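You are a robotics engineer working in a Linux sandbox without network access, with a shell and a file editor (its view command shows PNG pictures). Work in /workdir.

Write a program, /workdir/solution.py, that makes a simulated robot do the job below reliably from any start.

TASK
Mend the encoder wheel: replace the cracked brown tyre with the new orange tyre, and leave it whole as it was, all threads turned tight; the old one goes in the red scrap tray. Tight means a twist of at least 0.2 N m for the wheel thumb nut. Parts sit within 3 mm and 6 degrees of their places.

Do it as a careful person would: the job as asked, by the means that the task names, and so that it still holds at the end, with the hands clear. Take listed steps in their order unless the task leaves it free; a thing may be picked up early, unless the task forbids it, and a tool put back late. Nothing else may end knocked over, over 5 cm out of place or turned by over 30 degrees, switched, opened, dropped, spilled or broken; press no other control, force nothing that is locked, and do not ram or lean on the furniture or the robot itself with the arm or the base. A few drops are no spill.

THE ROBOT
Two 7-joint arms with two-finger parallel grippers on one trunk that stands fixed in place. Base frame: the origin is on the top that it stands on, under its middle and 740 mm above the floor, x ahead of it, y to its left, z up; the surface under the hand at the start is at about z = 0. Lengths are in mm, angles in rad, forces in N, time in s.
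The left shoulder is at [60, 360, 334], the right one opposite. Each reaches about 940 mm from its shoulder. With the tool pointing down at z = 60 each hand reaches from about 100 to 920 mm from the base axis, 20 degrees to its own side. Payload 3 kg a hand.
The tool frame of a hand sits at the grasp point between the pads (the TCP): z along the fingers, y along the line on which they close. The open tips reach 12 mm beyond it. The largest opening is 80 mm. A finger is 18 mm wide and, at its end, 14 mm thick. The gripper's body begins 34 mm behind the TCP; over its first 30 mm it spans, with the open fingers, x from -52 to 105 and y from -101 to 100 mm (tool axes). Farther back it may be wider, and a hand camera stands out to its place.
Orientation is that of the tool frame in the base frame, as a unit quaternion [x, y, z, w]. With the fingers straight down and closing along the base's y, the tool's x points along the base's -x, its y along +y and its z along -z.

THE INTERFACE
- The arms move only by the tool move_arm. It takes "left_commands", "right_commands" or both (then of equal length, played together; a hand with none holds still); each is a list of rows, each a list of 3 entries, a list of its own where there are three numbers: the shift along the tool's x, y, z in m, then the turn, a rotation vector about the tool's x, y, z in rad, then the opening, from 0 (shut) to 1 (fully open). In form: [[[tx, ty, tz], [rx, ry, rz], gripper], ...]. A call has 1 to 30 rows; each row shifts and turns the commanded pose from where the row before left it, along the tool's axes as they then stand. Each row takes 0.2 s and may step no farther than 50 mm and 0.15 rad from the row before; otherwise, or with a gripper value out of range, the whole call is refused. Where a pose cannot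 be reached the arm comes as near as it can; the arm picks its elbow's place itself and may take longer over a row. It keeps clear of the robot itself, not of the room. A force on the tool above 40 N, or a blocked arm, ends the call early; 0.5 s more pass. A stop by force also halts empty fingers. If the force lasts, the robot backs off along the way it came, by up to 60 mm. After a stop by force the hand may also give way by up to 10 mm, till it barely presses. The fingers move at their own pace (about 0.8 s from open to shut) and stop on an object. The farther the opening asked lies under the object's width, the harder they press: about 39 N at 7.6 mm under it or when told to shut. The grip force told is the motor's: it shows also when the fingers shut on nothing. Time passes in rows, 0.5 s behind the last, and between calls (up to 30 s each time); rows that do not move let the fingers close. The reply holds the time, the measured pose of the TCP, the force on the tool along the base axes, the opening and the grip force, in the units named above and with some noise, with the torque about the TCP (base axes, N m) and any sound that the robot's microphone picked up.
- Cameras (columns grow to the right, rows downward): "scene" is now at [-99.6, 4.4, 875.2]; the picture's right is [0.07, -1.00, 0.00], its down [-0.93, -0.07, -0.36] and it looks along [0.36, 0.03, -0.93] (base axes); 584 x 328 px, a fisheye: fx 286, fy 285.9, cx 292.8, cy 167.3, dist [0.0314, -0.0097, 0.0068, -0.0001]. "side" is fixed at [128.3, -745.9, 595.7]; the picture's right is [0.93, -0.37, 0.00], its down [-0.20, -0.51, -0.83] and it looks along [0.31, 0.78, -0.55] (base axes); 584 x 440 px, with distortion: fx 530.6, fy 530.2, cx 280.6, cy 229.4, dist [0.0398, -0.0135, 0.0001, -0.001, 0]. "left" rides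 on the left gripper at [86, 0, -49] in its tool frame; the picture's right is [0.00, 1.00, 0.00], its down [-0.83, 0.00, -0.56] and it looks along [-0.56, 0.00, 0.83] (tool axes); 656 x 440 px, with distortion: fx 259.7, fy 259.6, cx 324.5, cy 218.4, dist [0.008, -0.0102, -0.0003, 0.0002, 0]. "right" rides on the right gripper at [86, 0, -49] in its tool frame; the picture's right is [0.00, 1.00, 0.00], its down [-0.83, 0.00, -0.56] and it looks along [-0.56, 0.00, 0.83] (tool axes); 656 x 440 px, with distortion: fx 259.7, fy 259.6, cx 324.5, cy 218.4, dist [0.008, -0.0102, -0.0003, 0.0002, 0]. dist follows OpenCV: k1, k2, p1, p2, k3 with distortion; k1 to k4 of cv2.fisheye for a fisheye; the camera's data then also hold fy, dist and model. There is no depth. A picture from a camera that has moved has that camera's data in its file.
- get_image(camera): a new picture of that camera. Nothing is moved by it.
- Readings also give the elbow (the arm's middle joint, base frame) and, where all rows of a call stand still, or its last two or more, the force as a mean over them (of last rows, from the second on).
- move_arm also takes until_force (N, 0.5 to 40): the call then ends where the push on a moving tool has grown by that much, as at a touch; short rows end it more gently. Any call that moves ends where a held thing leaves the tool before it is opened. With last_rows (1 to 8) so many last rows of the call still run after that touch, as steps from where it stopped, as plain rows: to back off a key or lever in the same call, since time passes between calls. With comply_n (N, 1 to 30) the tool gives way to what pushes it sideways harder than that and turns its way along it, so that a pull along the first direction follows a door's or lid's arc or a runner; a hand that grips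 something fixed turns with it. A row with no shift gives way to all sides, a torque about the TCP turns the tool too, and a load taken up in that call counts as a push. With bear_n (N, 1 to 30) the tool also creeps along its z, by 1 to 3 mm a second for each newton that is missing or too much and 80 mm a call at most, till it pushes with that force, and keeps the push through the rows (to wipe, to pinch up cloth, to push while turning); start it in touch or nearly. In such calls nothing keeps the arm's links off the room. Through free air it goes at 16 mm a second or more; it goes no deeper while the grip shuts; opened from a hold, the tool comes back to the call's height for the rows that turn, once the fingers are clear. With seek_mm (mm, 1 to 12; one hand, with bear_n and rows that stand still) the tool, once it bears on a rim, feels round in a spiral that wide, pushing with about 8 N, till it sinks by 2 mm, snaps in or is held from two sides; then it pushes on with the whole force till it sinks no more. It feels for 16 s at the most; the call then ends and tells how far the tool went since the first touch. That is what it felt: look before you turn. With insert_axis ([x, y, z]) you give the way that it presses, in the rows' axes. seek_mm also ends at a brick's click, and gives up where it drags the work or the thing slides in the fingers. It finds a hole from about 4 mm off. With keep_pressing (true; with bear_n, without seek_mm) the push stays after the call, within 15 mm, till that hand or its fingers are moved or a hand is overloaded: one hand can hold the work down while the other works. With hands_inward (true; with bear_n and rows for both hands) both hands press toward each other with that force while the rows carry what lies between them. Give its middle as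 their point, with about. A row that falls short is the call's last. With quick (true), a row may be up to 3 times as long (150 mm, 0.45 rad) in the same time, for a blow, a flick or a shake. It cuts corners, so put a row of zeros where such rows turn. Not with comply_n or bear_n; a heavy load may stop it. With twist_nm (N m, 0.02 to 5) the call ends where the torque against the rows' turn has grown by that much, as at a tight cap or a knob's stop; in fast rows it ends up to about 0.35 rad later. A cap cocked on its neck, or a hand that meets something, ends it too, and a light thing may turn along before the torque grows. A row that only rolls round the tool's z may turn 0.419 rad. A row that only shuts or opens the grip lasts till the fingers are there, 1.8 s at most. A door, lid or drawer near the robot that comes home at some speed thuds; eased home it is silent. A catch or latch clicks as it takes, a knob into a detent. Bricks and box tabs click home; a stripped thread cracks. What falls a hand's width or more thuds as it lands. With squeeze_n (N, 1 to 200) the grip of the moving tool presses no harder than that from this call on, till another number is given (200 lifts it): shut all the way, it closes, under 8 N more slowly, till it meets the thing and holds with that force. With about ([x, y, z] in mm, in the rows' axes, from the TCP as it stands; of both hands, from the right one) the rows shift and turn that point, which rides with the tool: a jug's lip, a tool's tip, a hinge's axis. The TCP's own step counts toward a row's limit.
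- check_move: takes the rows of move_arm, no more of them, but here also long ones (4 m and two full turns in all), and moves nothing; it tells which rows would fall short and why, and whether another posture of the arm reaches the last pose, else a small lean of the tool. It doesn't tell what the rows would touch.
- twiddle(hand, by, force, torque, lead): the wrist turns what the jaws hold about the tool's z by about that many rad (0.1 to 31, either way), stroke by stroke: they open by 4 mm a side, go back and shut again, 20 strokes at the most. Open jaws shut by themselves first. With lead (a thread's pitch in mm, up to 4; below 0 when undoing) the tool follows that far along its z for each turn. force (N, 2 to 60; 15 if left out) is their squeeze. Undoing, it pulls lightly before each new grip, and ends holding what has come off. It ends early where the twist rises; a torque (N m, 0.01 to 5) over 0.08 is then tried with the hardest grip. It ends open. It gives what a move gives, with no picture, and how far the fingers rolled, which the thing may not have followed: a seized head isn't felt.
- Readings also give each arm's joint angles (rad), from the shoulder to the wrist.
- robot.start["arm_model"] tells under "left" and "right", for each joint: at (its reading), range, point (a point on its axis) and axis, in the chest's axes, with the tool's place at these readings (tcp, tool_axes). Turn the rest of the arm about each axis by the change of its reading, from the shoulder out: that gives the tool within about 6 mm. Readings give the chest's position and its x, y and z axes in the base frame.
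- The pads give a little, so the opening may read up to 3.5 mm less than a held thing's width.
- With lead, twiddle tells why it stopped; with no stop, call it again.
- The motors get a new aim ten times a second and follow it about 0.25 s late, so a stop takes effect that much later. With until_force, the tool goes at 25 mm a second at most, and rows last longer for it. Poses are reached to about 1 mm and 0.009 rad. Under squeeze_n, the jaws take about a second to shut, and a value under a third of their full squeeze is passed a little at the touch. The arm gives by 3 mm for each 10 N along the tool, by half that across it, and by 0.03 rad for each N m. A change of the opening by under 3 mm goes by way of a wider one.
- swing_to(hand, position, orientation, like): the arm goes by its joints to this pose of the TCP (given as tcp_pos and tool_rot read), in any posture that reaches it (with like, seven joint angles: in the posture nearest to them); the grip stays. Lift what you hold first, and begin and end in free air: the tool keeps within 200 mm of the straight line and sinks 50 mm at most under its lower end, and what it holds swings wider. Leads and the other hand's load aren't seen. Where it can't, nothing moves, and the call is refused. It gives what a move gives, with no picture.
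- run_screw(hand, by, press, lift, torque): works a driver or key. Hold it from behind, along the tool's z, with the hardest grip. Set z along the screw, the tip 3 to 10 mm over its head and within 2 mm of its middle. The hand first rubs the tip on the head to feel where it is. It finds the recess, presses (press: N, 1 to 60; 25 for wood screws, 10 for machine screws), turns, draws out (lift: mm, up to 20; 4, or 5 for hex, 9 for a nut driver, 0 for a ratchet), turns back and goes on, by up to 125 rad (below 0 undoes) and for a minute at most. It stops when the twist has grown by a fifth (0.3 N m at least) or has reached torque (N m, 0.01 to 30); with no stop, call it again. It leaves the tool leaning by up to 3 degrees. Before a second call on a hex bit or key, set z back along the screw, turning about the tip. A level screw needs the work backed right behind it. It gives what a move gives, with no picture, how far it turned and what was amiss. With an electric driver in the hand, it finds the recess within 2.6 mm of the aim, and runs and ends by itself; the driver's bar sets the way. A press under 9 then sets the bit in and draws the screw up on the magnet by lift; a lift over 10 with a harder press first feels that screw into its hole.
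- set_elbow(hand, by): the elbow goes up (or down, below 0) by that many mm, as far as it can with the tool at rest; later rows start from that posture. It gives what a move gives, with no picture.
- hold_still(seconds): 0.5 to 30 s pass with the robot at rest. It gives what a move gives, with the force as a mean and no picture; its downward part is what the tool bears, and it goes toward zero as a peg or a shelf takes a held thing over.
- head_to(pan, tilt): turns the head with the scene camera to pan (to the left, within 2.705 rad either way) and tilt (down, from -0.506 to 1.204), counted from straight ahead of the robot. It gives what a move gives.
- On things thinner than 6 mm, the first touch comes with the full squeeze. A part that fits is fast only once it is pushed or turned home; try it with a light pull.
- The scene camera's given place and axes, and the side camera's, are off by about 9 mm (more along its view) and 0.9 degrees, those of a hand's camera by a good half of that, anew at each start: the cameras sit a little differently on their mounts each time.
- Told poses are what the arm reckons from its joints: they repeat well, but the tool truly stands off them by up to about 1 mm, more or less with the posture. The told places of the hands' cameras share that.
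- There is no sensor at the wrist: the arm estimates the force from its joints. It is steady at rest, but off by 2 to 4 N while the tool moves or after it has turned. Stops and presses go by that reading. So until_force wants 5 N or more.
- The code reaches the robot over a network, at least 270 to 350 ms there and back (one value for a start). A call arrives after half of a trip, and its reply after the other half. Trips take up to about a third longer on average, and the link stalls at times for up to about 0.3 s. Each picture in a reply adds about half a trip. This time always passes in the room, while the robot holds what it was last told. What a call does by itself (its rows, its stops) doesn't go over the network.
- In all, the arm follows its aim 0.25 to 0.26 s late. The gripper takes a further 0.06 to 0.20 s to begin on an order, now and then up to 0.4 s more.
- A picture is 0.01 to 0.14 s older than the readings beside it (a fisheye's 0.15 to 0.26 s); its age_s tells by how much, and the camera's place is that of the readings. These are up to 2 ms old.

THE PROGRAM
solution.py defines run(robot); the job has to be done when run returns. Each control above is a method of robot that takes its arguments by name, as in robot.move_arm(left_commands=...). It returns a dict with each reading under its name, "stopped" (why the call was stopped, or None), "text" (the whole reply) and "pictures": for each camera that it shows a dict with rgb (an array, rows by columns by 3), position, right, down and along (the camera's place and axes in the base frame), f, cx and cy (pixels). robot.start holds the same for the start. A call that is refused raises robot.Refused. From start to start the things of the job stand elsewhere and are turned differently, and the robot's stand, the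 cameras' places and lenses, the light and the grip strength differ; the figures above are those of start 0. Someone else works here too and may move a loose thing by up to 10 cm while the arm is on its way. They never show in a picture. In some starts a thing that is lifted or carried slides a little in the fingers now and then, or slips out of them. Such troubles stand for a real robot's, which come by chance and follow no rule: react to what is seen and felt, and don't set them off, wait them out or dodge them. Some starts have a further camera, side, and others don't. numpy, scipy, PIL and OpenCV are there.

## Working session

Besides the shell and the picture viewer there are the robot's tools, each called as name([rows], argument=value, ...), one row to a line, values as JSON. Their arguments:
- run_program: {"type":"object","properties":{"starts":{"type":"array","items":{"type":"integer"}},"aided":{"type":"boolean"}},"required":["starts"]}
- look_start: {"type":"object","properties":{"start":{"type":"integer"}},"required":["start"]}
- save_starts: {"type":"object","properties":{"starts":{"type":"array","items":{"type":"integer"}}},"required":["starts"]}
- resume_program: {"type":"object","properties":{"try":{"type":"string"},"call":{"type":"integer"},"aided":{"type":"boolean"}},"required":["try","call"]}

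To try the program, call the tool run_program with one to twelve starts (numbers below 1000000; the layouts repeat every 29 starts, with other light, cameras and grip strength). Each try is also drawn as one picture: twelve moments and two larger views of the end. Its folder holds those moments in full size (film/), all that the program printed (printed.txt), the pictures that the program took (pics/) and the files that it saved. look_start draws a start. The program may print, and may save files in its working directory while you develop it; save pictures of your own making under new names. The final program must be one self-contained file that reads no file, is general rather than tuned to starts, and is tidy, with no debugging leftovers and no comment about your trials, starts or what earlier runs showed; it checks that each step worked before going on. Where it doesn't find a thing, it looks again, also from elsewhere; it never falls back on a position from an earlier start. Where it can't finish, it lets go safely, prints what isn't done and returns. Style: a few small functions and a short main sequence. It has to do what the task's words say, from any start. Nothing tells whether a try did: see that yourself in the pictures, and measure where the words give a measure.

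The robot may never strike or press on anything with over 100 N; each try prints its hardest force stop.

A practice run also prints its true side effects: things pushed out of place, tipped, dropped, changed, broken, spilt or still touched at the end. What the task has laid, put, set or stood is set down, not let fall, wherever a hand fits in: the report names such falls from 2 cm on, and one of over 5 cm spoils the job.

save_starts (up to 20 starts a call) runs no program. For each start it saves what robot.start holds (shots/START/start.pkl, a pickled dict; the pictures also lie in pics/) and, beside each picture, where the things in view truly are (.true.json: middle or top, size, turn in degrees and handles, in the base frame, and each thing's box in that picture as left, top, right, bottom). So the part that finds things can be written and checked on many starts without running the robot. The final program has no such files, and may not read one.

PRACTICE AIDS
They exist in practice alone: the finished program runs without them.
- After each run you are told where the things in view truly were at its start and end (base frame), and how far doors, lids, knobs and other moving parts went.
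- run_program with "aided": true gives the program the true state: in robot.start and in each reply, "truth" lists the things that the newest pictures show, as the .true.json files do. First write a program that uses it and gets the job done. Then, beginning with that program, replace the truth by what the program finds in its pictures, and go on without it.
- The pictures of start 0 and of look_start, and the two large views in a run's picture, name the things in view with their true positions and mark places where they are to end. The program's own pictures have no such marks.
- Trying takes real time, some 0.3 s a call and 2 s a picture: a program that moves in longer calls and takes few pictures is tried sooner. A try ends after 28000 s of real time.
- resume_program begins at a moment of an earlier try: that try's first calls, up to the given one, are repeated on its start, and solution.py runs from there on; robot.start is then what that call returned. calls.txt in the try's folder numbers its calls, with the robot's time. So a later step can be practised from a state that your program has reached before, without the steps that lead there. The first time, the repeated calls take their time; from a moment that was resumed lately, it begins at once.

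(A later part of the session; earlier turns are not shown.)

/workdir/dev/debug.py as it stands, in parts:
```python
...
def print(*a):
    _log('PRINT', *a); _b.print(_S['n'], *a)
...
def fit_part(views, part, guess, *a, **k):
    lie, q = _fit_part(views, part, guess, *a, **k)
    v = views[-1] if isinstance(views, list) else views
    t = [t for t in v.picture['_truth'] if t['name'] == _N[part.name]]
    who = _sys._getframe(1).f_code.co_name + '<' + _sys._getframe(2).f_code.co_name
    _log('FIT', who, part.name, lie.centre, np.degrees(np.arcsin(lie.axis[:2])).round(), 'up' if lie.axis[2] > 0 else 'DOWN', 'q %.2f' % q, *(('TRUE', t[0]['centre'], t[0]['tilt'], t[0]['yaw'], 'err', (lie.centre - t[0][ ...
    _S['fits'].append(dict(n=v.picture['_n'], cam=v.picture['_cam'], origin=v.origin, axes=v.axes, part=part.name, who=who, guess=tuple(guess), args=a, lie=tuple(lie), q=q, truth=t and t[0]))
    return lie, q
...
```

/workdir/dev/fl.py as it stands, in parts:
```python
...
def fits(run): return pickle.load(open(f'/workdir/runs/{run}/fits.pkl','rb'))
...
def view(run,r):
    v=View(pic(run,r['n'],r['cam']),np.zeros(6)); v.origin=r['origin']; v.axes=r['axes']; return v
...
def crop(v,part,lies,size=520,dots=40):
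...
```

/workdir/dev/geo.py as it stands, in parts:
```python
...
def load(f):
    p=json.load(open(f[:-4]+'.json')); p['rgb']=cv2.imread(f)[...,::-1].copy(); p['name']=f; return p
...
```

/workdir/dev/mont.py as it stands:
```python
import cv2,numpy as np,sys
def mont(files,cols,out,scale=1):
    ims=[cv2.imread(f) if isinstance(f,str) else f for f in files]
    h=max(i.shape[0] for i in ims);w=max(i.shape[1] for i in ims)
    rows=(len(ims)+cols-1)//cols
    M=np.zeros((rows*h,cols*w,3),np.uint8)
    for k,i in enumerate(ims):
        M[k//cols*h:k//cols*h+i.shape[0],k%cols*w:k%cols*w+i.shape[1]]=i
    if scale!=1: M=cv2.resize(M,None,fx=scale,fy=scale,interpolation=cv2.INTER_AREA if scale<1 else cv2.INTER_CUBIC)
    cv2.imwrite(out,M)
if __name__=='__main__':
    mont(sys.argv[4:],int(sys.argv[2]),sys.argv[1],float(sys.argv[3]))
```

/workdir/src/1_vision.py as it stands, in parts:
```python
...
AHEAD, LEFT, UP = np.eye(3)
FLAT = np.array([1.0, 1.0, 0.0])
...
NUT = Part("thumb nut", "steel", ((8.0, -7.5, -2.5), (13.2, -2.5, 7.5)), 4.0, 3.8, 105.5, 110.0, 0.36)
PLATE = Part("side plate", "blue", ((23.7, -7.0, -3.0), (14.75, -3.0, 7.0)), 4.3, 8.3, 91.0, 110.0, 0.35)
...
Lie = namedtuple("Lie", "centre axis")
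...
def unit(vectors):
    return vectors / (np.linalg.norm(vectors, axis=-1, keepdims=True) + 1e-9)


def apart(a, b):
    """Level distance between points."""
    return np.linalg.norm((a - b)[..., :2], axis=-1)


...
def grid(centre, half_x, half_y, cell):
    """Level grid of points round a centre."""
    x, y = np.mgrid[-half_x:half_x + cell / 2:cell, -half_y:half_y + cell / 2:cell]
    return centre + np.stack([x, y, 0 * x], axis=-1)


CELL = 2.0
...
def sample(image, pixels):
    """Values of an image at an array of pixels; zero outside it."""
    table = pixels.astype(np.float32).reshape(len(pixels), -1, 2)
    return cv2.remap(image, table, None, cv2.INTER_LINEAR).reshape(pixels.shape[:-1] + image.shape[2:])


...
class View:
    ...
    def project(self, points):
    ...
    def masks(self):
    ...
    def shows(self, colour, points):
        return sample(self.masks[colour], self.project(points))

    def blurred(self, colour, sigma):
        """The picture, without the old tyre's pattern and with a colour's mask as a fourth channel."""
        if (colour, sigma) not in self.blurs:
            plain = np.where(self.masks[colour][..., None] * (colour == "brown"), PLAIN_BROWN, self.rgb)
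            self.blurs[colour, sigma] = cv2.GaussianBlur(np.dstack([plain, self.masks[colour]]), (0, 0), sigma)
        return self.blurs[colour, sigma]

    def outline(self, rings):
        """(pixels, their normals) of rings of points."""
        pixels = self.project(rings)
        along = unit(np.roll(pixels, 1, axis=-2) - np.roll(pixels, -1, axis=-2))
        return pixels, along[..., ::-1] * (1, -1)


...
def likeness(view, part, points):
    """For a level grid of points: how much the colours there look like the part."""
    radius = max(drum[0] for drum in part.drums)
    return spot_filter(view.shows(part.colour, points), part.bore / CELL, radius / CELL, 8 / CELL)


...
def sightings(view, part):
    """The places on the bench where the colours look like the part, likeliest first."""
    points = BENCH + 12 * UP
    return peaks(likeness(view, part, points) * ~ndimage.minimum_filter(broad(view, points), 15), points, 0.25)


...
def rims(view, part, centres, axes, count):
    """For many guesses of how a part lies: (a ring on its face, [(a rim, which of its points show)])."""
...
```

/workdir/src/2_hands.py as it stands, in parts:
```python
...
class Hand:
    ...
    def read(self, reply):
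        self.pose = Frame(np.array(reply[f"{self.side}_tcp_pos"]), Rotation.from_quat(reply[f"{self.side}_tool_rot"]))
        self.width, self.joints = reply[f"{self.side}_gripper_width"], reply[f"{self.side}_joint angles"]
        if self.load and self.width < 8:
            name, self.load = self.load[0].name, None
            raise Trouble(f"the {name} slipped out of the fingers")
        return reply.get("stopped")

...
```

View /tmp/a.png

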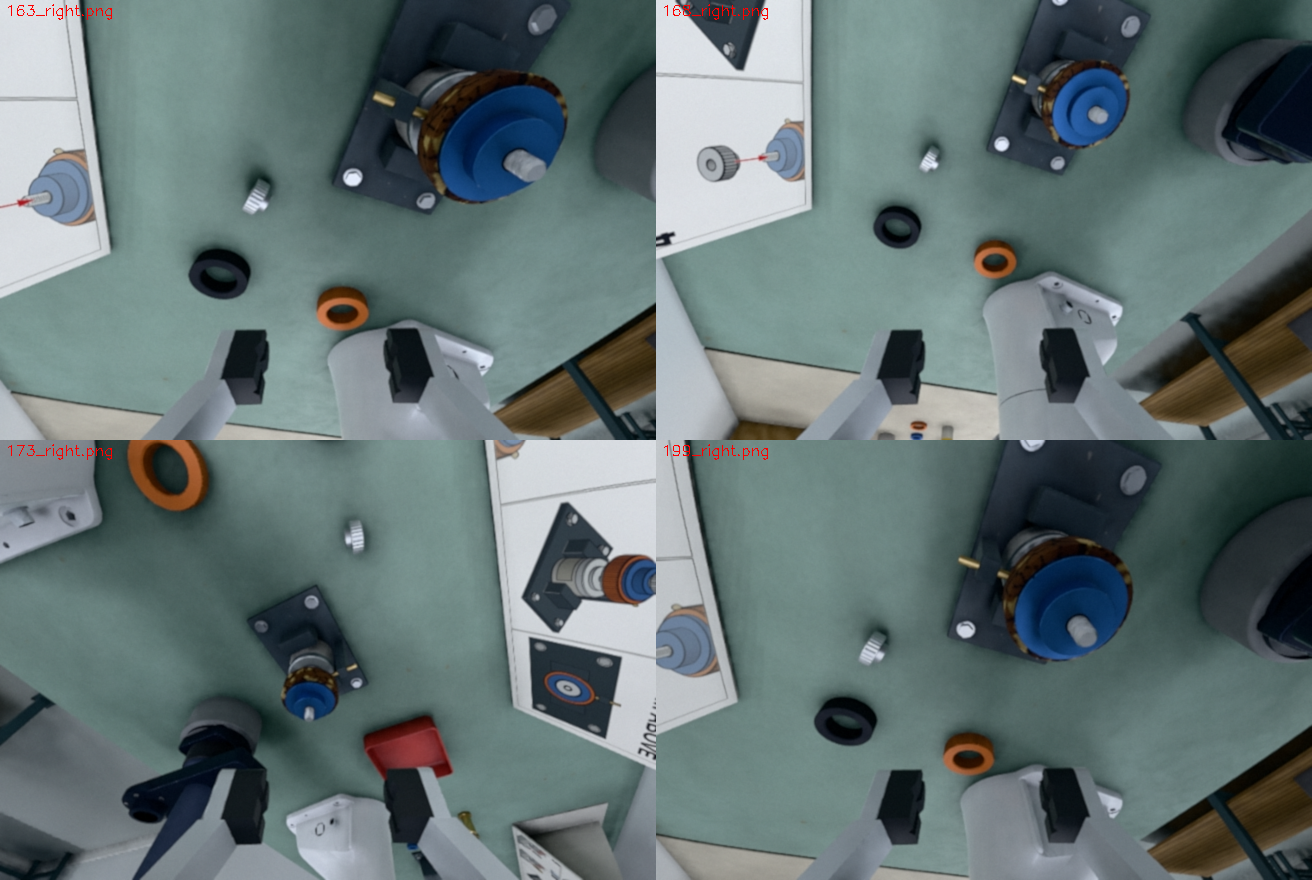

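```bash
cd /workdir && ls runs | sed 's/_.*//' | sort | uniq -c | tr '\n' ' '; echo; for f in dev/c[1-4].py dev/b4.py; do echo "== $f"; head -30 $f; done; nproc
```

```text
      1 003       1 004       1 005       1 006       1 007       1 008       1 009       1 010       1 011       1 012       1 013       2 014      12 015       1 016       4 017       1 018       4 019       4 020       8 021       6 022       1 023       8 024      10 025       1 029       1 030       1 031       8 032      12 033       4 034      12 035       1 036       1 037      12 038      12 039       1 041      12 046      12 047       6 048 
== dev/c1.py
# colour statistics over the saved starts
exec(open('/workdir/dev/fl.py').read().split("if __name__")[0])
from collections import defaultdict
S=defaultdict(list)
for d in sorted(glob.glob('/workdir/shots/*')):
    st=pickle.load(open(d+'/start.pkl','rb'))
    for cam,p in st['pictures'].items():
        if cam=='side': continue
        v=View(p,np.zeros(6)); hsv=cv2.cvtColor(cv2.GaussianBlur(v.rgb,(0,0),0.7),cv2.COLOR_RGB2HSV)
        for t in json.load(open(f'{d}/pics/000_{cam}.true.json'))['things']:
            if 'box' not in t or t['name'] not in ('new orange tyre','red scrap tray','blue side plate'): continue
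            l,tp,r,b=[max(int(x),0) for x in t['box']]; x=hsv[tp:b,l:r].reshape(-1,3).copy()
            if len(x)<100: continue
            if 'blue' in t['name']: k=(x[:,1]>0.3)&(abs(x[:,0]-215)<35)
            else:
                x[:,0]=(x[:,0]+180)%360-180; k=(x[:,1]>0.3)&(abs(x[:,0]-10)<45)
            if k.mean()<0.3: continue
            x=x[k]
            if 'tray' not in t['name']: x=x[x[:,1]>=np.percentile(x[:,1],40)]
            S[t['name'],cam=='scene'].append((*np.median(x,0),int(d.split('/')[-1])))
for k,a in sorted(S.items()):
    a=np.array(a); print(k,len(a))
    for i,n in enumerate('HSV'): print('   ',n,np.percentile(a[:,i],[0,3,10,50,90,97,100]),a[a[:,i].argmin(),3],a[a[:,i].argmax(),3])
== dev/c2.py
# tyre face statistics
exec(open('/workdir/dev/fl.py').read().split("if __name__")[0])
from collections import defaultdict
from multiprocessing import Pool
cv2.setNumThreads(1)
def cases(run):
    F=[r for r in fits(run)['fits'] if 'tyre' in r['part']]; by=defaultdict(list)
    for r in F: by[r['n'],r['part']].append(r)
    cnt=defaultdict(int)
    for (n,p),rs in by.items():
        r=max(rs,key=lambda r:r['q']*(1 if r['lie'][1][2]==1 else 0.8)); t=r['truth']; c=r['lie'][0]
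        if t and np.linalg.norm(np.array(t['centre'])-c)>8: continue
        if not t and (r['q']<0.12 or (r['q']<0.3 and not (p=='old tyre' and c[1]<-150 and 250<c[0]<340))): continue
        d=np.linalg.norm(c-r['origin'])
        kind='hand' if 'in_hand' in r['who'] else ('wheel' if c[2]>60 else 'low')+('far' if d>250 else '')
        cnt[p,kind]+=1
        if cnt[p,kind]<=5: yield r,kind
def one(run):
    out=[]
    for r,kind in cases(run):
        v=view(run,r); l=Lie(*r['lie']); hsv=cv2.cvtColor(cv2.GaussianBlur(v.rgb,(0,0),0.7),cv2.COLOR_RGB2HSV)
        face,_=rims(v,OLD_TYRE,l.centre[None],l.axis[None],32); px=v.project(face[0]).round().astype(int)
        if (px<0).any() or (px>=(656,440)).any(): continue
        out.append((r['part'],kind,run,r['n'],hsv[px[:,1],px[:,0]],r))
    return out
if __name__=='__main__':
    runs=[os.path.basename(os.path.dirname(f)) for f in sorted(glob.glob('/workdir/runs/02*/fits.pkl'))]
    with Pool(2) as p: R=sum(p.map(one,runs,1),[])
    pickle.dump(R,open('/workdir/dev/tyres.pkl','wb'))
    G=defaultdict(list)
== dev/c3.py
exec(open('/workdir/dev/fl.py').read().split("if __name__")[0])
from collections import defaultdict
from multiprocessing import Pool
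cv2.setNumThreads(1)
def one(a):
    p,k,run,n,x,r=a; v=view(run,r); l=Lie(*r['lie'])
    return [(f:=fit_part(v,P,l,6*np.eye(3),crowd=20))[1]*(not wrong_tyre(v,P,f[0])) for P in ((OLD_TYRE,NEW_TYRE) if p=='old tyre' else (NEW_TYRE,OLD_TYRE))]
if __name__=='__main__':
    R=pickle.load(open('/workdir/dev/tyres.pkl','rb')); R=[r for i,r in enumerate(R) if i%2==0 or (r[0]=='old tyre' and r[1]!='wheel') or 'far' in r[1]]
    with Pool(2) as p: Q=p.map(one,R,4)
    G=defaultdict(list)
    for r,q in zip(R,Q): G[r[0],r[1]].append((*q,r[2],r[3]))
    for k,a in sorted(G.items()):
        q=np.array([x[:2] for x in a]); print(k,len(a),'true',np.percentile(q[:,0],[0,3,10,50]),a[q[:,0].argmin()][2:],'other',np.percentile(q[:,1],[50,90,97,100]),a[q[:,1].argmax()][2:])
== dev/c4.py
exec(open('/workdir/dev/fl.py').read().split("if __name__")[0])
from collections import defaultdict
R=pickle.load(open('/workdir/dev/tyres.pkl','rb')); G=defaultdict(list); rng=np.random.default_rng(0)
for p,k,run,n,x,r in R:
    v=view(run,r); l=Lie(*r['lie']); c=l.centre+np.r_[[0*UP],rng.uniform(-3,3,(100,3))]
    face,_=rims(v,OLD_TYRE,c,np.tile(l.axis,(101,1)),32)
    light=np.log(sample(cv2.GaussianBlur(v.rgb,(0,0),0.7),v.project(face))[...,0]+0.06)
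    row=[]
    for d in (1,2):
        m=np.median(np.abs(np.diff(light,d)),axis=-1); row+= [m[0],m.max(),m.min()]
    G[p,k].append(row)
for k,a in sorted(G.items()):
    a=np.array(a); print(k)
    for i,n in enumerate(['d1','d1max','d1min','d2','d2max','d2min']): print('   ',n,np.percentile(a[:,i],[0,5,50,95,100]))
== dev/b4.py
# colour balance variants
exec(open('/workdir/dev/fl.py').read().split("if __name__")[0])
from multiprocessing import Pool
cv2.setNumThreads(1)
def variants(rgb,first):
    soft=cv2.GaussianBlur(rgb,(0,0),3); g=greenness(soft)
    A=np.median(soft[g>np.percentile(g,90)-0.04],0)
    e=soft[...,1]-soft[...,::2].max(-1); E=np.median(soft[e>0.7*np.percentile(e,90)],0)
    lit=soft[soft[...,1]>0.2]; gl=greenness(lit); B=np.median(lit[gl>np.percentile(gl,90)-0.04],0)
    return A,E,B,first if first is not None else E
def one(run):
    out=[]; ns=set(); D=fits(run); first={m['cam']:variants(pic(run,m['n'][0])['rgb'].astype(np.float32)/255,None)[1] for m in D['mounts']}
    for r in D['fits']:
        t=r['truth']
        if not t or (r['n'],r['part']) in ns or 'nut_gap' in r['who'] or 'find_nut' in r['who']: continue
        ns.add((r['n'],r['part'])); c=np.array(t['centre'],float)
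        if np.linalg.norm(c-r['guess'][0])>20 or c[2]>300 or 4<t['tilt']<176: continue
        kind=('hand' if 'in_hand' in r['who'] else 'wheel' if c[2]>60 else 'mat')+('-low' if r['origin'][2]<130 else '')
        if not kind.endswith('low') and len(ns)%3: continue
        P=PARTS[r['part']]; qs=[]; rgb=pic(run,r['n'])['rgb'].astype(np.float32)/255
        for m in variants(rgb,first[r['cam']]):
            v=view(run,r); v.rgb=rgb*MAT_COLOUR/m
            qs.append(fit_part(v,P,Lie(c,UP if t['tilt']<90 else -UP),5*np.eye(3),crowd=20)[1])
        out.append(((P.name,kind),run,r['n'],qs))
    return out
if __name__=='__main__':
    with Pool(2) as p: R=sum(p.map(one,[os.path.basename(a) for a in sys.argv[1:]],1),[])
    for k in sorted(set(r[0] for r in R)):
        g=[r for r in R if r[0]==k]; A=np.array([r[3] for r in g])
        print(' '.join(k).ljust(22),str(len(g)).rjust(3),'min',A.min(0),'p10',np.percentile(A,10,0),'med',np.median(A,0),'%s:%d'%g[A[:,-1].argmin()][1:3])
2
```

```bash
cd /workdir && cat dev/fl.py; cat dev/build.sh; df -h . | tail -1; du -sh runs
```

```text
import sys,pickle,json,time,glob,os
sys.path.insert(0,'/workdir/dev')
for f in sorted(glob.glob('/workdir/src/[0-9]*.py')): exec(open(f).read())
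from geo import load
from mont import mont
np.set_printoptions(suppress=True,precision=3,linewidth=200)
def fits(run): return pickle.load(open(f'/workdir/runs/{run}/fits.pkl','rb'))
import functools
@functools.cache
def picmap(run):
    ns=[int(l.split()[0]) for l in open(f'/workdir/runs/{run}/log.txt') if l.split()[2:3]==['pic']]
    fs=sorted([f for f in glob.glob(f'/workdir/runs/{run}/pics/*.png') if '/000_' not in f],key=lambda f:int(os.path.basename(f).split('_')[0]))
    return dict(zip(ns,fs))
def pic(run,n,cam=None): return load(picmap(run)[n])
def view(run,r):
    v=View(pic(run,r['n'],r['cam']),np.zeros(6)); v.origin=r['origin']; v.axes=r['axes']; return v
PARTS={p.name:p for p in (NUT,PLATE,OLD_TYRE,NEW_TYRE)}
def crop(v,part,lies,size=520,dots=40):
    c=v.project(lies[0].centre); h=max(5,int(1.35*max(d[0] for d in part.drums)*v.picture["f"]/((lies[0].centre-v.origin)@v.axes[:,2])))
    s=size/(2*h); M=np.array([[s,0,size/2-s*c[0]],[0,s,size/2-s*c[1]]])
    im=cv2.warpAffine(v.picture['rgb'][...,::-1].copy(),M,(size,size),flags=cv2.INTER_CUBIC)
    a=np.linspace(0,2*np.pi,dots,endpoint=False)
    for l,col in zip(lies,[(0,0,255),(0,255,255),(255,0,255)]):
        u,w=np.linalg.svd(l.axis[None])[2][1:]
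        for r,z in [(d[0],d[k]) for d in part.drums for k in (1,2)]+[(part.bore,part.drums[-1][2])]:
            for p in v.project(l.centre+z*l.axis+r*(np.cos(a)[:,None]*u+np.sin(a)[:,None]*w)):
                cv2.circle(im,tuple(((M@np.r_[p,1])*8).astype(int).tolist()),9,col,-1,cv2.LINE_AA,3)
    return im
if __name__=='__main__':
    ims=[]
    for a in sys.argv[1:]:
        run,ns=a.split(':'); F=fits(run)['fits']
        for n in ns.split(','):
            r=[r for r in F if r['n']==int(n)]; r=max(r,key=lambda r:r['q']); im=crop(view(run,r),PARTS[r['part']],[Lie(*r['lie'])]); cv2.putText(im,f'{run}:{n}',(5,20),0,0.6,(0,255,255),2); ims.append(im)
    mont(ims,3,'/workdir/dev/a.png')
#!/bin/bash
cd /workdir; cat src/[0-9]*.py "$@" > solution.py; python3 -c "import solution"; wc -l solution.py
/dev/vda        252G  7.6G   74G  10% /
5.3G	runs
```

```bash
cd /workdir && cat > dev/n1.py <<'E'
exec(open('/workdir/dev/fl.py').read().split("if __name__")[0])
from collections import defaultdict
cases=[]
for f in sorted(glob.glob('/workdir/runs/0[1-4]*/fits.pkl')):
    run=os.path.basename(os.path.dirname(f))
    try: F=fits(run)['fits']
    except Exception as e: continue
    seen={}
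    for r in F:
        if r.get('part')=='thumb nut' and r['truth'] and r['truth']['centre'][2]<45 and 'in_hand' not in r['who']:
            seen.setdefault(r['n'],r)
    by=defaultdict(list)
    for n,r in seen.items(): by[tuple(np.round(np.array(r['truth']['centre'])/4)*4)+(round(r['truth']['tilt']/10)*10,)].append(n)
    odd={k:len(v) for k,v in by.items() if k[3]>5}
    if odd: print(run,{tuple(int(x) for x in k):v for k,v in odd.items()})
    cases+=[(run,r) for r in seen.values()]
print(len(cases)); pickle.dump(cases,open('/workdir/dev/nuts.pkl','wb'))
print(cases[-1][1]['truth'])
E
python3 dev/n1.py
```

```text
015_start14 {(288, 104, 8, 180): 4}
015_start8 {(44, 64, 8, 180): 26}
019_start0 {(288, 92, 8, 180): 5}
019_start14 {(288, 140, 8, 180): 5}
019_start21 {(320, 192, 8, 180): 3, (324, 256, 8, 180): 1, (328, 272, 8, 180): 1}
019_start6 {(180, -84, 8, 180): 5}
020_start14 {(280, 296, 8, 180): 5}
022_start10 {(248, 168, 8, 180): 5, (352, -112, 8, 180): 3}
022_start4 {(292, 64, 8, 180): 4}
024_start15 {(352, -40, 8, 180): 2, (360, -40, 8, 180): 6}
024_start16 {(296, 184, 8, 180): 4}
024_start18 {(236, 216, 8, 180): 5, (232, -52, 8, 180): 4}
303
{'name': 'wheel thumb nut', 'centre': [217.0, 14.0, 8.0], 'size': [27.0, 27.0, 15.0], 'yaw': 8.0, 'tilt': 0, 'foot_top_z': [0.0, 15.0]}
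```

```bash
cd /workdir && cat > dev/n2.py <<'E'
exec(open('/workdir/dev/fl.py').read().split("if __name__")[0])
run='048_start490'; F=fits(run)['fits']; ims=[]
T=np.array([266,151,14.])
ns=[134,138,142,166]+[n for n in sorted({r['n'] for r in F}) if 186<n<430][::5]
for n in ns:
    r=[r for r in F if r['n']==n][0]; v=view(run,r)
    px=v.project(T)
    if not(15<px[0]<640 and 15<px[1]<425) or v.shows('steel',T[None])[0]<0.3 : continue
    S=sightings(v,NUT); pts=grid(T*FLAT+12*UP,40,40,CELL); L=likeness(v,NUT,pts)[15:26,15:26].max()
    fs=[fit_part(v,NUT,Lie(T,a),5*np.eye(3),0.7*np.linalg.svd(a[None])[2][1:]) for a in (UP,AHEAD,LEFT,-UP,-AHEAD,-LEFT)]
    l,q=max(fs,key=lambda f:f[1])
    print(n,'dist %.0f'%np.linalg.norm(v.origin-T),'like %.2f'%L,'rank',[i for i,s in enumerate(S) if apart(s,T)<15],len(S),l.centre.round(),l.axis.round(2),'q %.2f'%q,np.array([f[1] for f in fs]).round(2))
    im=crop(v,NUT,[l],size=320); cv2.putText(im,str(n),(5,20),0,0.6,(0,255,255),2); ims.append(im)
mont(ims[:16],4,'/workdir/dev/a.png')
E
python3 dev/n2.py
```

```text
134 dist 212 like 0.56 rank [7] 26 [268. 154.  10.] [ 0.74 -0.22 -0.64] q 0.32 [0.22 0.31 0.27 0.32 0.3  0.2 ]
138 dist 282 like 0.52 rank [11] 33 [268. 157.   8.] [ 0.72 -0.24 -0.65] q 0.37 [0.27 0.35 0.34 0.37 0.36 0.28]
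142 dist 263 like 0.61 rank [13] 35 [267. 150.  14.] [-0.76  0.36 -0.53] q 0.44 [0.28 0.39 0.35 0.42 0.44 0.37]
166 dist 227 like 0.62 rank [5] 25 [269. 157.   8.] [-0.71  0.67 -0.23] q 0.32 [0.24 0.32 0.29 0.3  0.32 0.21]
189 dist 262 like 0.67 rank [3] 27 [260. 145.  20.] [-0.61  0.15 -0.78] q 0.31 [0.3  0.24 0.18 0.31 0.24 0.22]
223 dist 262 like 0.77 rank [0] 27 [270. 150.  15.] [-0.08  0.45 -0.89] q 0.36 [0.32 0.28 0.26 0.36 0.28 0.3 ]
300 dist 229 like 0.69 rank [2] 26 [272. 154.  12.] [-0.62  0.22 -0.76] q 0.28 [0.23 0.25 0.24 0.28 0.23 0.26]
378 dist 249 like 0.50 rank [] 23 [272. 157.   8.] [ 0.11 -0.66  0.74] q 0.21 [0.21 0.17 0.2  0.19 0.18 0.17]
426 dist 261 like 0.68 rank [2] 27 [272. 157.   8.] [ 0.18 -0.23  0.96] q 0.30 [0.3  0.21 0.21 0.29 0.2  0.23]
```

View /workdir/dev/a.png

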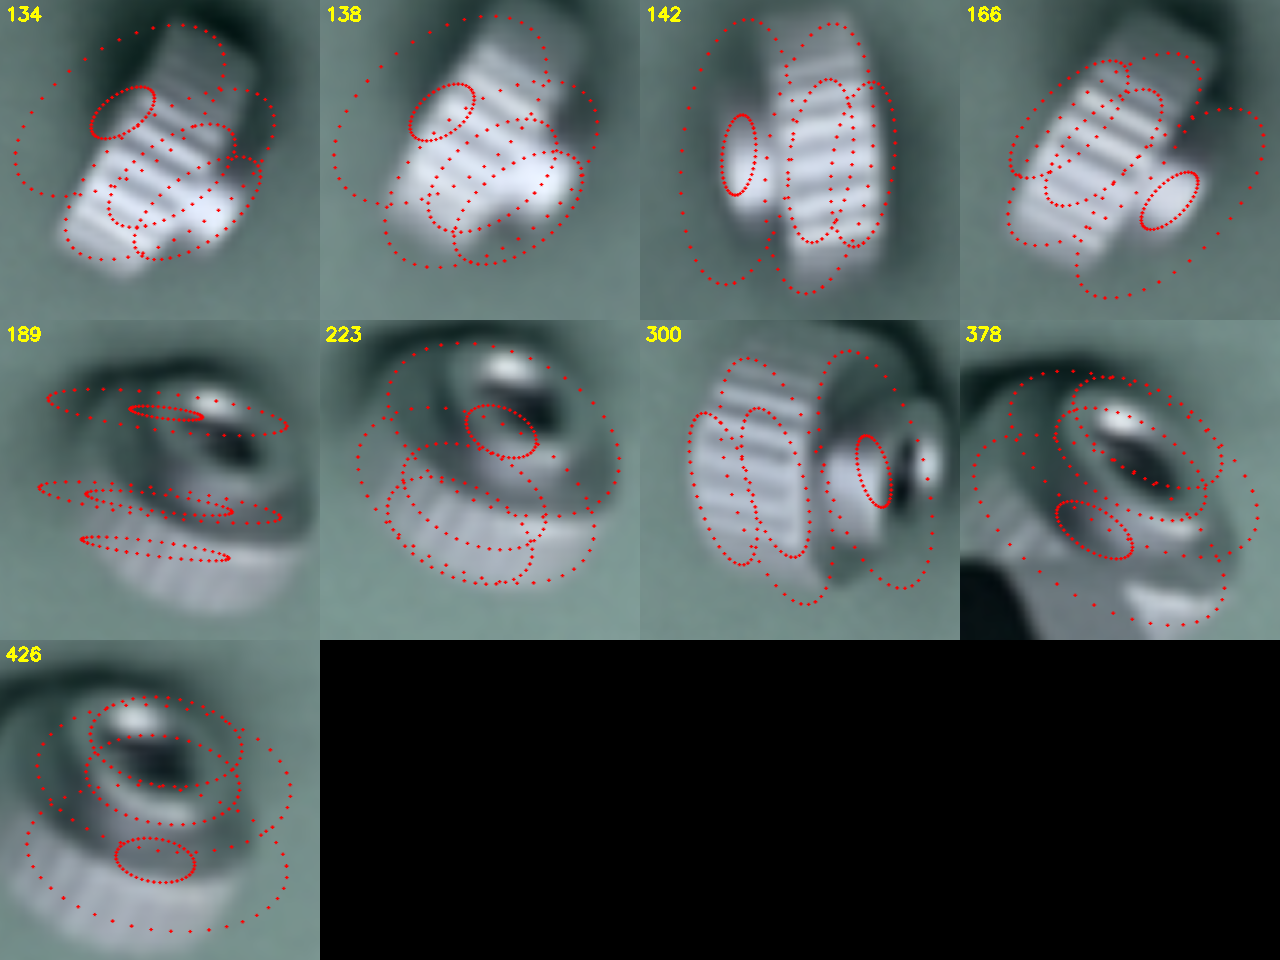

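```bash
cd /workdir && cat > dev/rim.py <<'E'
def fit_on_rim(view, centre, within):
    """(lie, quality) of the nut standing on its rim: its faces then mirror the mat, and only its drums shine."""
    (collar, *foot), (radius, *head) = NUT.drums
    centres = grid(centre * FLAT + radius * UP, within, within, 1).reshape(-1, 1, 3)
    arc = Rotation.from_rotvec(np.outer(np.linspace(-1.3, 1.3, 9), AHEAD)).apply(UP)

    def fit(turn):
        def shine(radius, low, high):
            band = np.vstack([radius * arc + level * AHEAD for level in np.linspace(low + 1, high - 1, 3)])
            return view.shows("steel", centres + turn.apply(band)).mean(axis=1)

        scores = (shine(radius, *head) - 0.5 * shine(radius + 3, 8, 14) - 0.5 * shine(radius + 3, -14, -8)
                  + 0.3 * (shine(collar, *foot) - shine(collar, 8, 13)))
        return Lie(centres[scores.argmax(), 0], turn.apply(AHEAD)), scores.max()

    return max(map(fit, map(yawed, np.arange(0, 2 * np.pi, 0.1))), key=lambda fit: fit[1])
E
cat > dev/n3.py <<'E'
exec(open('/workdir/dev/fl.py').read().split("if __name__")[0])
exec(open('/workdir/dev/rim.py').read())
run='048_start490'; F=fits(run)['fits']; ims=[]
T=np.array([266,151,14.])
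ns=[134,138,142,166]+[n for n in sorted({r['n'] for r in F}) if 186<n<430]
for n in ns:
    r=[r for r in F if r['n']==n][0]; v=view(run,r)
    px=v.project(T)
    if not(15<px[0]<640 and 15<px[1]<325): continue
    t=time.time(); l,q=fit_on_rim(v,T+[4,-5,0],14)
    print(n,'dist %.0f'%np.linalg.norm(v.origin-T),unit(v.origin-T).round(2),l.centre.round(),l.axis.round(2),'q %.2f'%q,'%.2f s'%(time.time()-t))
    im=crop(v,NUT,[l],size=200); cv2.putText(im,str(n),(5,20),0,0.6,(0,255,255),2); ims.append(im)
    v.picture=dict(v.picture,rgb=np.dstack([v.masks['steel']*255]*3).astype(np.uint8)); ims.append(crop(v,NUT,[l],size=200))
mont(ims[:48],8,'/workdir/dev/a.png')
E
python3 dev/n3.py
```

```text
134 dist 212 [-0.07 -0.53  0.84] [266. 150.  13.] [ 0.98 -0.18  0.  ] q 1.06 0.18 s
138 dist 282 [-0.05 -0.4   0.92] [265. 149.  13.] [ 0.96 -0.28  0.  ] q 0.95 0.18 s
142 dist 263 [-0.02  0.19  0.98] [267. 153.  13.] [ 0.96 -0.28  0.  ] q 1.01 0.18 s
166 dist 227 [-0.19 -0.59  0.79] [266. 151.  13.] [ 0.96 -0.28  0.  ] q 1.11 0.18 s
189 dist 262 [-0.71 -0.2   0.68] [268. 150.  13.] [-0.42  0.91  0.  ] q 1.02 0.18 s
193 dist 277 [-0.67 -0.37  0.64] [268. 149.  13.] [-0.5   0.86  0.  ] q 1.04 0.18 s
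195 dist 260 [-0.71 -0.39  0.58] [269. 149.  13.] [-0.32  0.95  0.  ] q 1.03 0.18 s
219 dist 325 [-0.48 -0.69  0.55] [267. 151.  13.] [ 0.83 -0.55  0.  ] q 1.10 0.18 s
223 dist 262 [-0.7  -0.2   0.68] [268. 151.  13.] [-0.32  0.95  0.  ] q 1.08 0.18 s
250 dist 261 [-0.68 -0.38  0.63] [269. 149.  13.] [-0.42  0.91  0.  ] q 1.03 0.18 s
252 dist 247 [-0.72 -0.41  0.57] [261. 159.  13.] [-0.59  0.81  0.  ] q 0.56 0.18 s
300 dist 229 [-0.52 -0.36  0.78] [267. 149.  13.] [-0.5   0.86  0.  ] q 1.04 0.17 s
321 dist 198 [-0.27 -0.35  0.9 ] [266. 150.  13.] [ 0.93 -0.37  0.  ] q 0.98 0.17 s
374 dist 276 [-0.67 -0.37  0.64] [267. 149.  13.] [-0.42  0.91  0.  ] q 1.04 0.18 s
376 dist 249 [-0.75 -0.41  0.52] [281. 153.  13.] [ 0.38 -0.93  0.  ] q 1.27 0.17 s
378 dist 249 [-0.75 -0.41  0.52] [282. 154.  13.] [ 0.38 -0.93  0.  ] q 1.27 0.17 s
380 dist 249 [-0.75 -0.41  0.52] [283. 153.  13.] [ 0.38 -0.93  0.  ] q 1.25 0.18 s
382 dist 249 [-0.75 -0.41  0.52] [281. 154.  13.] [ 0.47 -0.88  0.  ] q 1.27 0.17 s
396 dist 327 [-0.48 -0.69  0.55] [266. 150.  13.] [ 0.83 -0.55  0.  ] q 1.08 0.17 s
411 dist 277 [-0.66 -0.37  0.65] [268. 149.  13.] [-0.5   0.86  0.  ] q 1.06 0.18 s
413 dist 265 [-0.7  -0.38  0.6 ] [269. 150.  13.] [-0.42  0.91  0.  ] q 1.06 0.17 s
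415 dist 265 [-0.7  -0.38  0.6 ] [269. 150.  13.] [-0.42  0.91  0.  ] q 1.01 0.17 s
426 dist 261 [-0.71 -0.2   0.68] [268. 150.  13.] [-0.32  0.95  0.  ] q 1.03 0.18 s
```

View /workdir/dev/a.png

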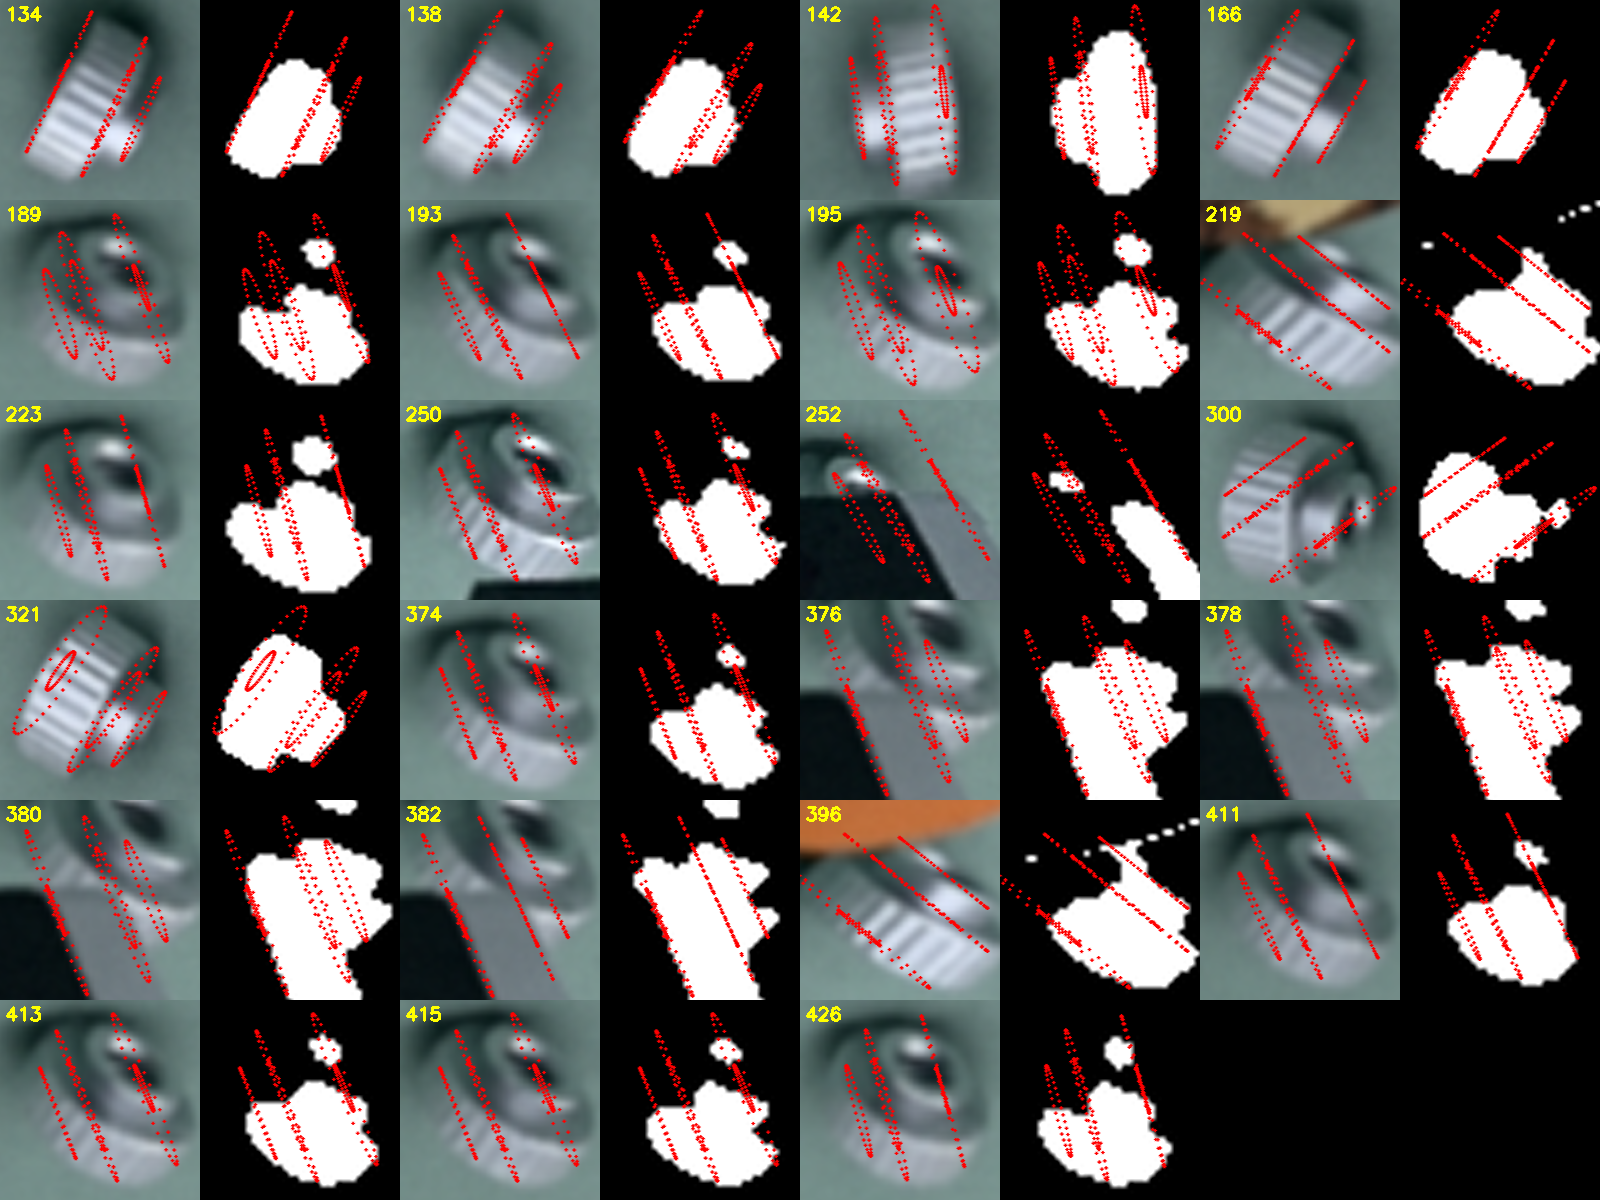

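```bash
cd /workdir && cat > dev/rim.py <<'E'
def edge_counts(view, part, edges, floor):
    rings, seen = (np.stack(column, axis=1) for column in zip(*edges))
    pixels, normals = view.outline(rings)
    image, along = view.blurred(part.colour, 1.1), normals[..., ::-1] * (1, -1)
    a, b, c, d = (sample(image, pixels + 1.8 * way) for way in (normals, -normals, along, -along))
    weights = np.float32([1, 1, 1, 0 if part is NUT else 0.02])
    step, slip = np.sqrt((a - b) ** 2 @ weights), np.sqrt((c - d) ** 2 @ weights)
    edge = np.maximum(step - 0.7 * slip, 0) / (step + 0.08) * np.minimum(floor + np.maximum(a, b)[..., 3], 1)
    return (seen * edge).sum(axis=2), seen.sum(axis=2)
FLOOR=float(os.environ.get('FLOOR',0.3))
def rim_agreement(view, part, centres, axes):
    found, shown = edge_counts(view, part, rims(view, part, centres, axes, 32)[1], FLOOR)
    radius, bottom, top = part.drums[-1]
    angles = np.linspace(-1, 1, 7)[:, None, None]
    back = centres + radius * (np.cos(angles) * UP + np.sin(angles) * np.cross(axes, UP))
    shine = [view.shows(part.colour, back + level * axes).mean(axis=0) for level in (bottom + 2, top - 2, -top - 4, top + 4)]
    return found.sum(axis=1) / np.sqrt(100*shown.sum(axis=1)) * np.dot((0.5, 0.5, -0.5, -0.5), shine)
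def fit_on_rim(view, centre, within):
    global agreement
    keep=agreement; agreement=rim_agreement
    r=fit_part(view, NUT, Lie(centre*FLAT+13.2*UP, AHEAD), within*np.eye(3)[:2], [np.pi*UP],crowd=100)
    agreement=keep
    return r
E
python3 dev/n3.py; FLOOR=1 python3 dev/n3.py
```

```text
134 dist 212 [-0.07 -0.53  0.84] [266. 152.  13.] [ 0.97 -0.24  0.  ] q 0.49 0.22 s
138 dist 282 [-0.05 -0.4   0.92] [265. 150.  13.] [ 0.97 -0.25  0.  ] q 0.43 0.19 s
142 dist 263 [-0.02  0.19  0.98] [267. 151.  13.] [ 0.96 -0.26  0.  ] q 0.45 0.19 s
166 dist 227 [-0.19 -0.59  0.79] [267. 151.  13.] [ 0.94 -0.34  0.  ] q 0.47 0.19 s
189 dist 262 [-0.71 -0.2   0.68] [267. 151.  13.] [ 0.97 -0.25  0.  ] q 0.26 0.19 s
193 dist 277 [-0.67 -0.37  0.64] [267. 151.  13.] [ 0.97 -0.25  0.  ] q 0.26 0.20 s
195 dist 260 [-0.71 -0.39  0.58] [267. 151.  13.] [ 0.96 -0.27  0.  ] q 0.29 0.20 s
219 dist 325 [-0.48 -0.69  0.55] [268. 153.  13.] [ 0.91 -0.42  0.  ] q 0.41 0.19 s
223 dist 262 [-0.7  -0.2   0.68] [267. 152.  13.] [ 0.96 -0.27  0.  ] q 0.28 0.19 s
250 dist 261 [-0.68 -0.38  0.63] [267. 149.  13.] [ 0.85 -0.53  0.  ] q 0.26 0.20 s
252 dist 247 [-0.72 -0.41  0.57] [257. 159.  13.] [-0.54  0.84  0.  ] q 0.17 0.18 s
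300 dist 229 [-0.52 -0.36  0.78] [266. 151.  13.] [ 0.96 -0.27  0.  ] q 0.31 0.19 s
321 dist 198 [-0.27 -0.35  0.9 ] [266. 151.  13.] [ 0.85 -0.53  0.  ] q 0.40 0.19 s
374 dist 276 [-0.67 -0.37  0.64] [267. 151.  13.] [ 0.96 -0.27  0.  ] q 0.23 0.20 s
376 dist 249 [-0.75 -0.41  0.52] [271. 149.  13.] [ 0.38 -0.92  0.  ] q 0.53 0.23 s
378 dist 249 [-0.75 -0.41  0.52] [273. 149.  13.] [ 0.44 -0.9   0.  ] q 0.51 0.20 s
380 dist 249 [-0.75 -0.41  0.52] [282. 153.  13.] [ 0.44 -0.9   0.  ] q 0.49 0.20 s
382 dist 249 [-0.75 -0.41  0.52] [278. 153.  13.] [ 0.42 -0.91  0.  ] q 0.52 0.19 s
396 dist 327 [-0.48 -0.69  0.55] [268. 152.  13.] [ 0.89 -0.45  0.  ] q 0.42 0.19 s
411 dist 277 [-0.66 -0.37  0.65] [267. 151.  13.] [ 0.96 -0.27  0.  ] q 0.24 0.20 s
413 dist 265 [-0.7  -0.38  0.6 ] [267. 150.  13.] [ 0.71 -0.7   0.  ] q 0.27 0.20 s
415 dist 265 [-0.7  -0.38  0.6 ] [269. 152.  13.] [ 0.8 -0.6  0. ] q 0.25 0.19 s
426 dist 261 [-0.71 -0.2   0.68] [267. 151.  13.] [ 0.97 -0.23  0.  ] q 0.25 0.21 s
134 dist 212 [-0.07 -0.53  0.84] [266. 152.  13.] [ 0.97 -0.24  0.  ] q 0.56 0.19 s
138 dist 282 [-0.05 -0.4   0.92] [264. 147.  13.] [ 0.97 -0.23  0.  ] q 0.47 0.19 s
142 dist 263 [-0.02  0.19  0.98] [267. 151.  13.] [ 0.96 -0.26  0.  ] q 0.48 0.19 s
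166 dist 227 [-0.19 -0.59  0.79] [266. 150.  13.] [ 0.94 -0.34  0.  ] q 0.53 0.19 s
189 dist 262 [-0.71 -0.2   0.68] [267. 151.  13.] [ 0.97 -0.25  0.  ] q 0.38 0.19 s
193 dist 277 [-0.67 -0.37  0.64] [266. 151.  13.] [ 0.97 -0.26  0.  ] q 0.38 0.20 s
195 dist 260 [-0.71 -0.39  0.58] [267. 151.  13.] [ 0.96 -0.27  0.  ] q 0.38 0.19 s
219 dist 325 [-0.48 -0.69  0.55] [267. 151.  13.] [ 0.89 -0.45  0.  ] q 0.50 0.20 s
223 dist 262 [-0.7  -0.2   0.68] [267. 152.  13.] [ 0.96 -0.27  0.  ] q 0.35 0.19 s
250 dist 261 [-0.68 -0.38  0.63] [267. 152.  13.] [ 0.96 -0.27  0.  ] q 0.36 0.19 s
252 dist 247 [-0.72 -0.41  0.57] [257. 159.  13.] [-0.54  0.84  0.  ] q 0.24 0.18 s
300 dist 229 [-0.52 -0.36  0.78] [266. 151.  13.] [ 0.96 -0.27  0.  ] q 0.44 0.18 s
321 dist 198 [-0.27 -0.35  0.9 ] [266. 151.  13.] [ 0.85 -0.52  0.  ] q 0.44 0.18 s
374 dist 276 [-0.67 -0.37  0.64] [267. 151.  13.] [ 0.96 -0.26  0.  ] q 0.34 0.19 s
376 dist 249 [-0.75 -0.41  0.52] [271. 148.  13.] [ 0.41 -0.91  0.  ] q 0.54 0.20 s
378 dist 249 [-0.75 -0.41  0.52] [273. 149.  13.] [ 0.42 -0.91  0.  ] q 0.53 0.20 s
380 dist 249 [-0.75 -0.41  0.52] [271. 147.  13.] [ 0.4  -0.91  0.  ] q 0.50 0.21 s
382 dist 249 [-0.75 -0.41  0.52] [278. 153.  13.] [ 0.42 -0.91  0.  ] q 0.53 0.19 s
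396 dist 327 [-0.48 -0.69  0.55] [268. 152.  13.] [ 0.89 -0.45  0.  ] q 0.48 0.19 s
411 dist 277 [-0.66 -0.37  0.65] [267. 151.  13.] [ 0.96 -0.28  0.  ] q 0.35 0.19 s
413 dist 265 [-0.7  -0.38  0.6 ] [267. 152.  13.] [ 0.96 -0.27  0.  ] q 0.37 0.20 s
415 dist 265 [-0.7  -0.38  0.6 ] [267. 151.  13.] [ 0.97 -0.24  0.  ] q 0.38 0.19 s
426 dist 261 [-0.71 -0.2   0.68] [267. 151.  13.] [ 0.98 -0.21  0.  ] q 0.36 0.19 s
```

```bash
cd /workdir && cat >> dev/rim.py <<'E'
def halo(view, part, centre):
    angles = np.linspace(0, 2 * np.pi, 32, endpoint=False)
    spokes = np.column_stack([np.cos(angles), np.sin(angles)]) @ np.linalg.svd((centre - view.origin)[None])[2][1:]
    return sample(1 - view.masks[part.colour], view.project(centre + (max(part.drums)[0] + 10) * spokes)).mean()
E
cat > dev/n4.py <<'E'
exec(open('/workdir/dev/fl.py').read().split("if __name__")[0])
exec(open('/workdir/dev/rim.py').read())
from multiprocessing import Pool
cv2.setNumThreads(1)
def one(a):
    run,r=a
    try: v=view(run,r)
    except Exception: return []
    T=np.array(r['truth']['centre'],float); out=[]
    flat=max(fit_part(v,NUT,Lie(T,ax),10*np.eye(3),crowd=25)[1] for ax in (UP,-UP))
    l,q=fit_on_rim(v,T,10); out.append(('true',run,r,l,q,flat,halo(v,NUT,T),np.linalg.norm(v.origin-T)))
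    if r['origin'][2]>180:
        for i,s in enumerate(sightings(v,NUT)):
            if apart(s,T)>25 and apart(s,v.origin)<450:
                h=halo(v,NUT,s)
                if h>0.6:
                    l,q=fit_on_rim(v,s,14); out.append(('false',run,r,l,q,i,halo(v,NUT,l.centre),np.linalg.norm(v.origin-s)))
    return out
if __name__=='__main__':
    C=pickle.load(open('/workdir/dev/nuts.pkl','rb'))
    with Pool(2) as p: R=sum(p.map(one,C,4),[])
    pickle.dump(R,open('/workdir/dev/n4.pkl','wb'))
    T=[r for r in R if r[0]=='true']; Fa=[r for r in R if r[0]=='false']
    for name,g in (('near',[r for r in T if r[7]<170]),('far',[r for r in T if r[7]>=170])):
        A=np.array([r[4:7] for r in g]); print(name,len(g),'rim',np.percentile(A[:,0],[10,50,90,100]),'flat',np.percentile(A[:,1],[0,3,10,50,90]),'ratio',np.percentile(A[:,0]/A[:,1],[50,90,97,100]),'halo',np.percentile(A[:,2],[0,3,10,50]))
    print(len(Fa),np.percentile([r[4] for r in Fa],[50,75,90,97,100]))
    Fa=[r for r in Fa if r[6]>0.6]; Fa.sort(key=lambda r:-r[4]); ims=[]
    print(sum(r[4]>0.36 for r in Fa))
    for r in Fa[:144:3]:
        v=view(r[1],r[2]); big=NUT._replace(drums=NUT.drums)
        im=crop(v,PLATE._replace(drums=((30,0,0),)),[r[3]],size=200,dots=2); cv2.putText(im,'%.2f h%.2f d%.0f'%(r[4],r[6],r[7]),(5,20),0,0.5,(0,0,255),1); ims.append(im)
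    mont(ims,8,'/workdir/dev/a.png')
E
time FLOOR=1 python3 dev/n4.py
```

```text
near 139 rim [0.239 0.28  0.309 0.343] flat [0.513 0.562 0.589 0.632 0.682] ratio [0.436 0.488 0.504 0.521] halo [0.25  0.783 0.982 1.   ]
far 164 rim [0.    0.282 0.313 0.398] flat [0.    0.    0.    0.677 0.737] ratio [nan nan nan nan] halo [0. 0. 0. 1.]
1176 [0.346 0.535 0.744 0.788 0.891]
507/workdir/dev/n4.py:25: RuntimeWarning: invalid value encountered in divide
  A=np.array([r[4:7] for r in g]); print(name,len(g),'rim',np.percentile(A[:,0],[10,50,90,100]),'flat',np.percentile(A[:,1],[0,3,10,50,90]),'ratio',np.percentile(A[:,0]/A[:,1],[50,90,97,100]),'halo',np.percentile(A[:,2],[0,3,10,50]))

real	3m12.730s
user	5m59.626s
sys	0m16.792s
```

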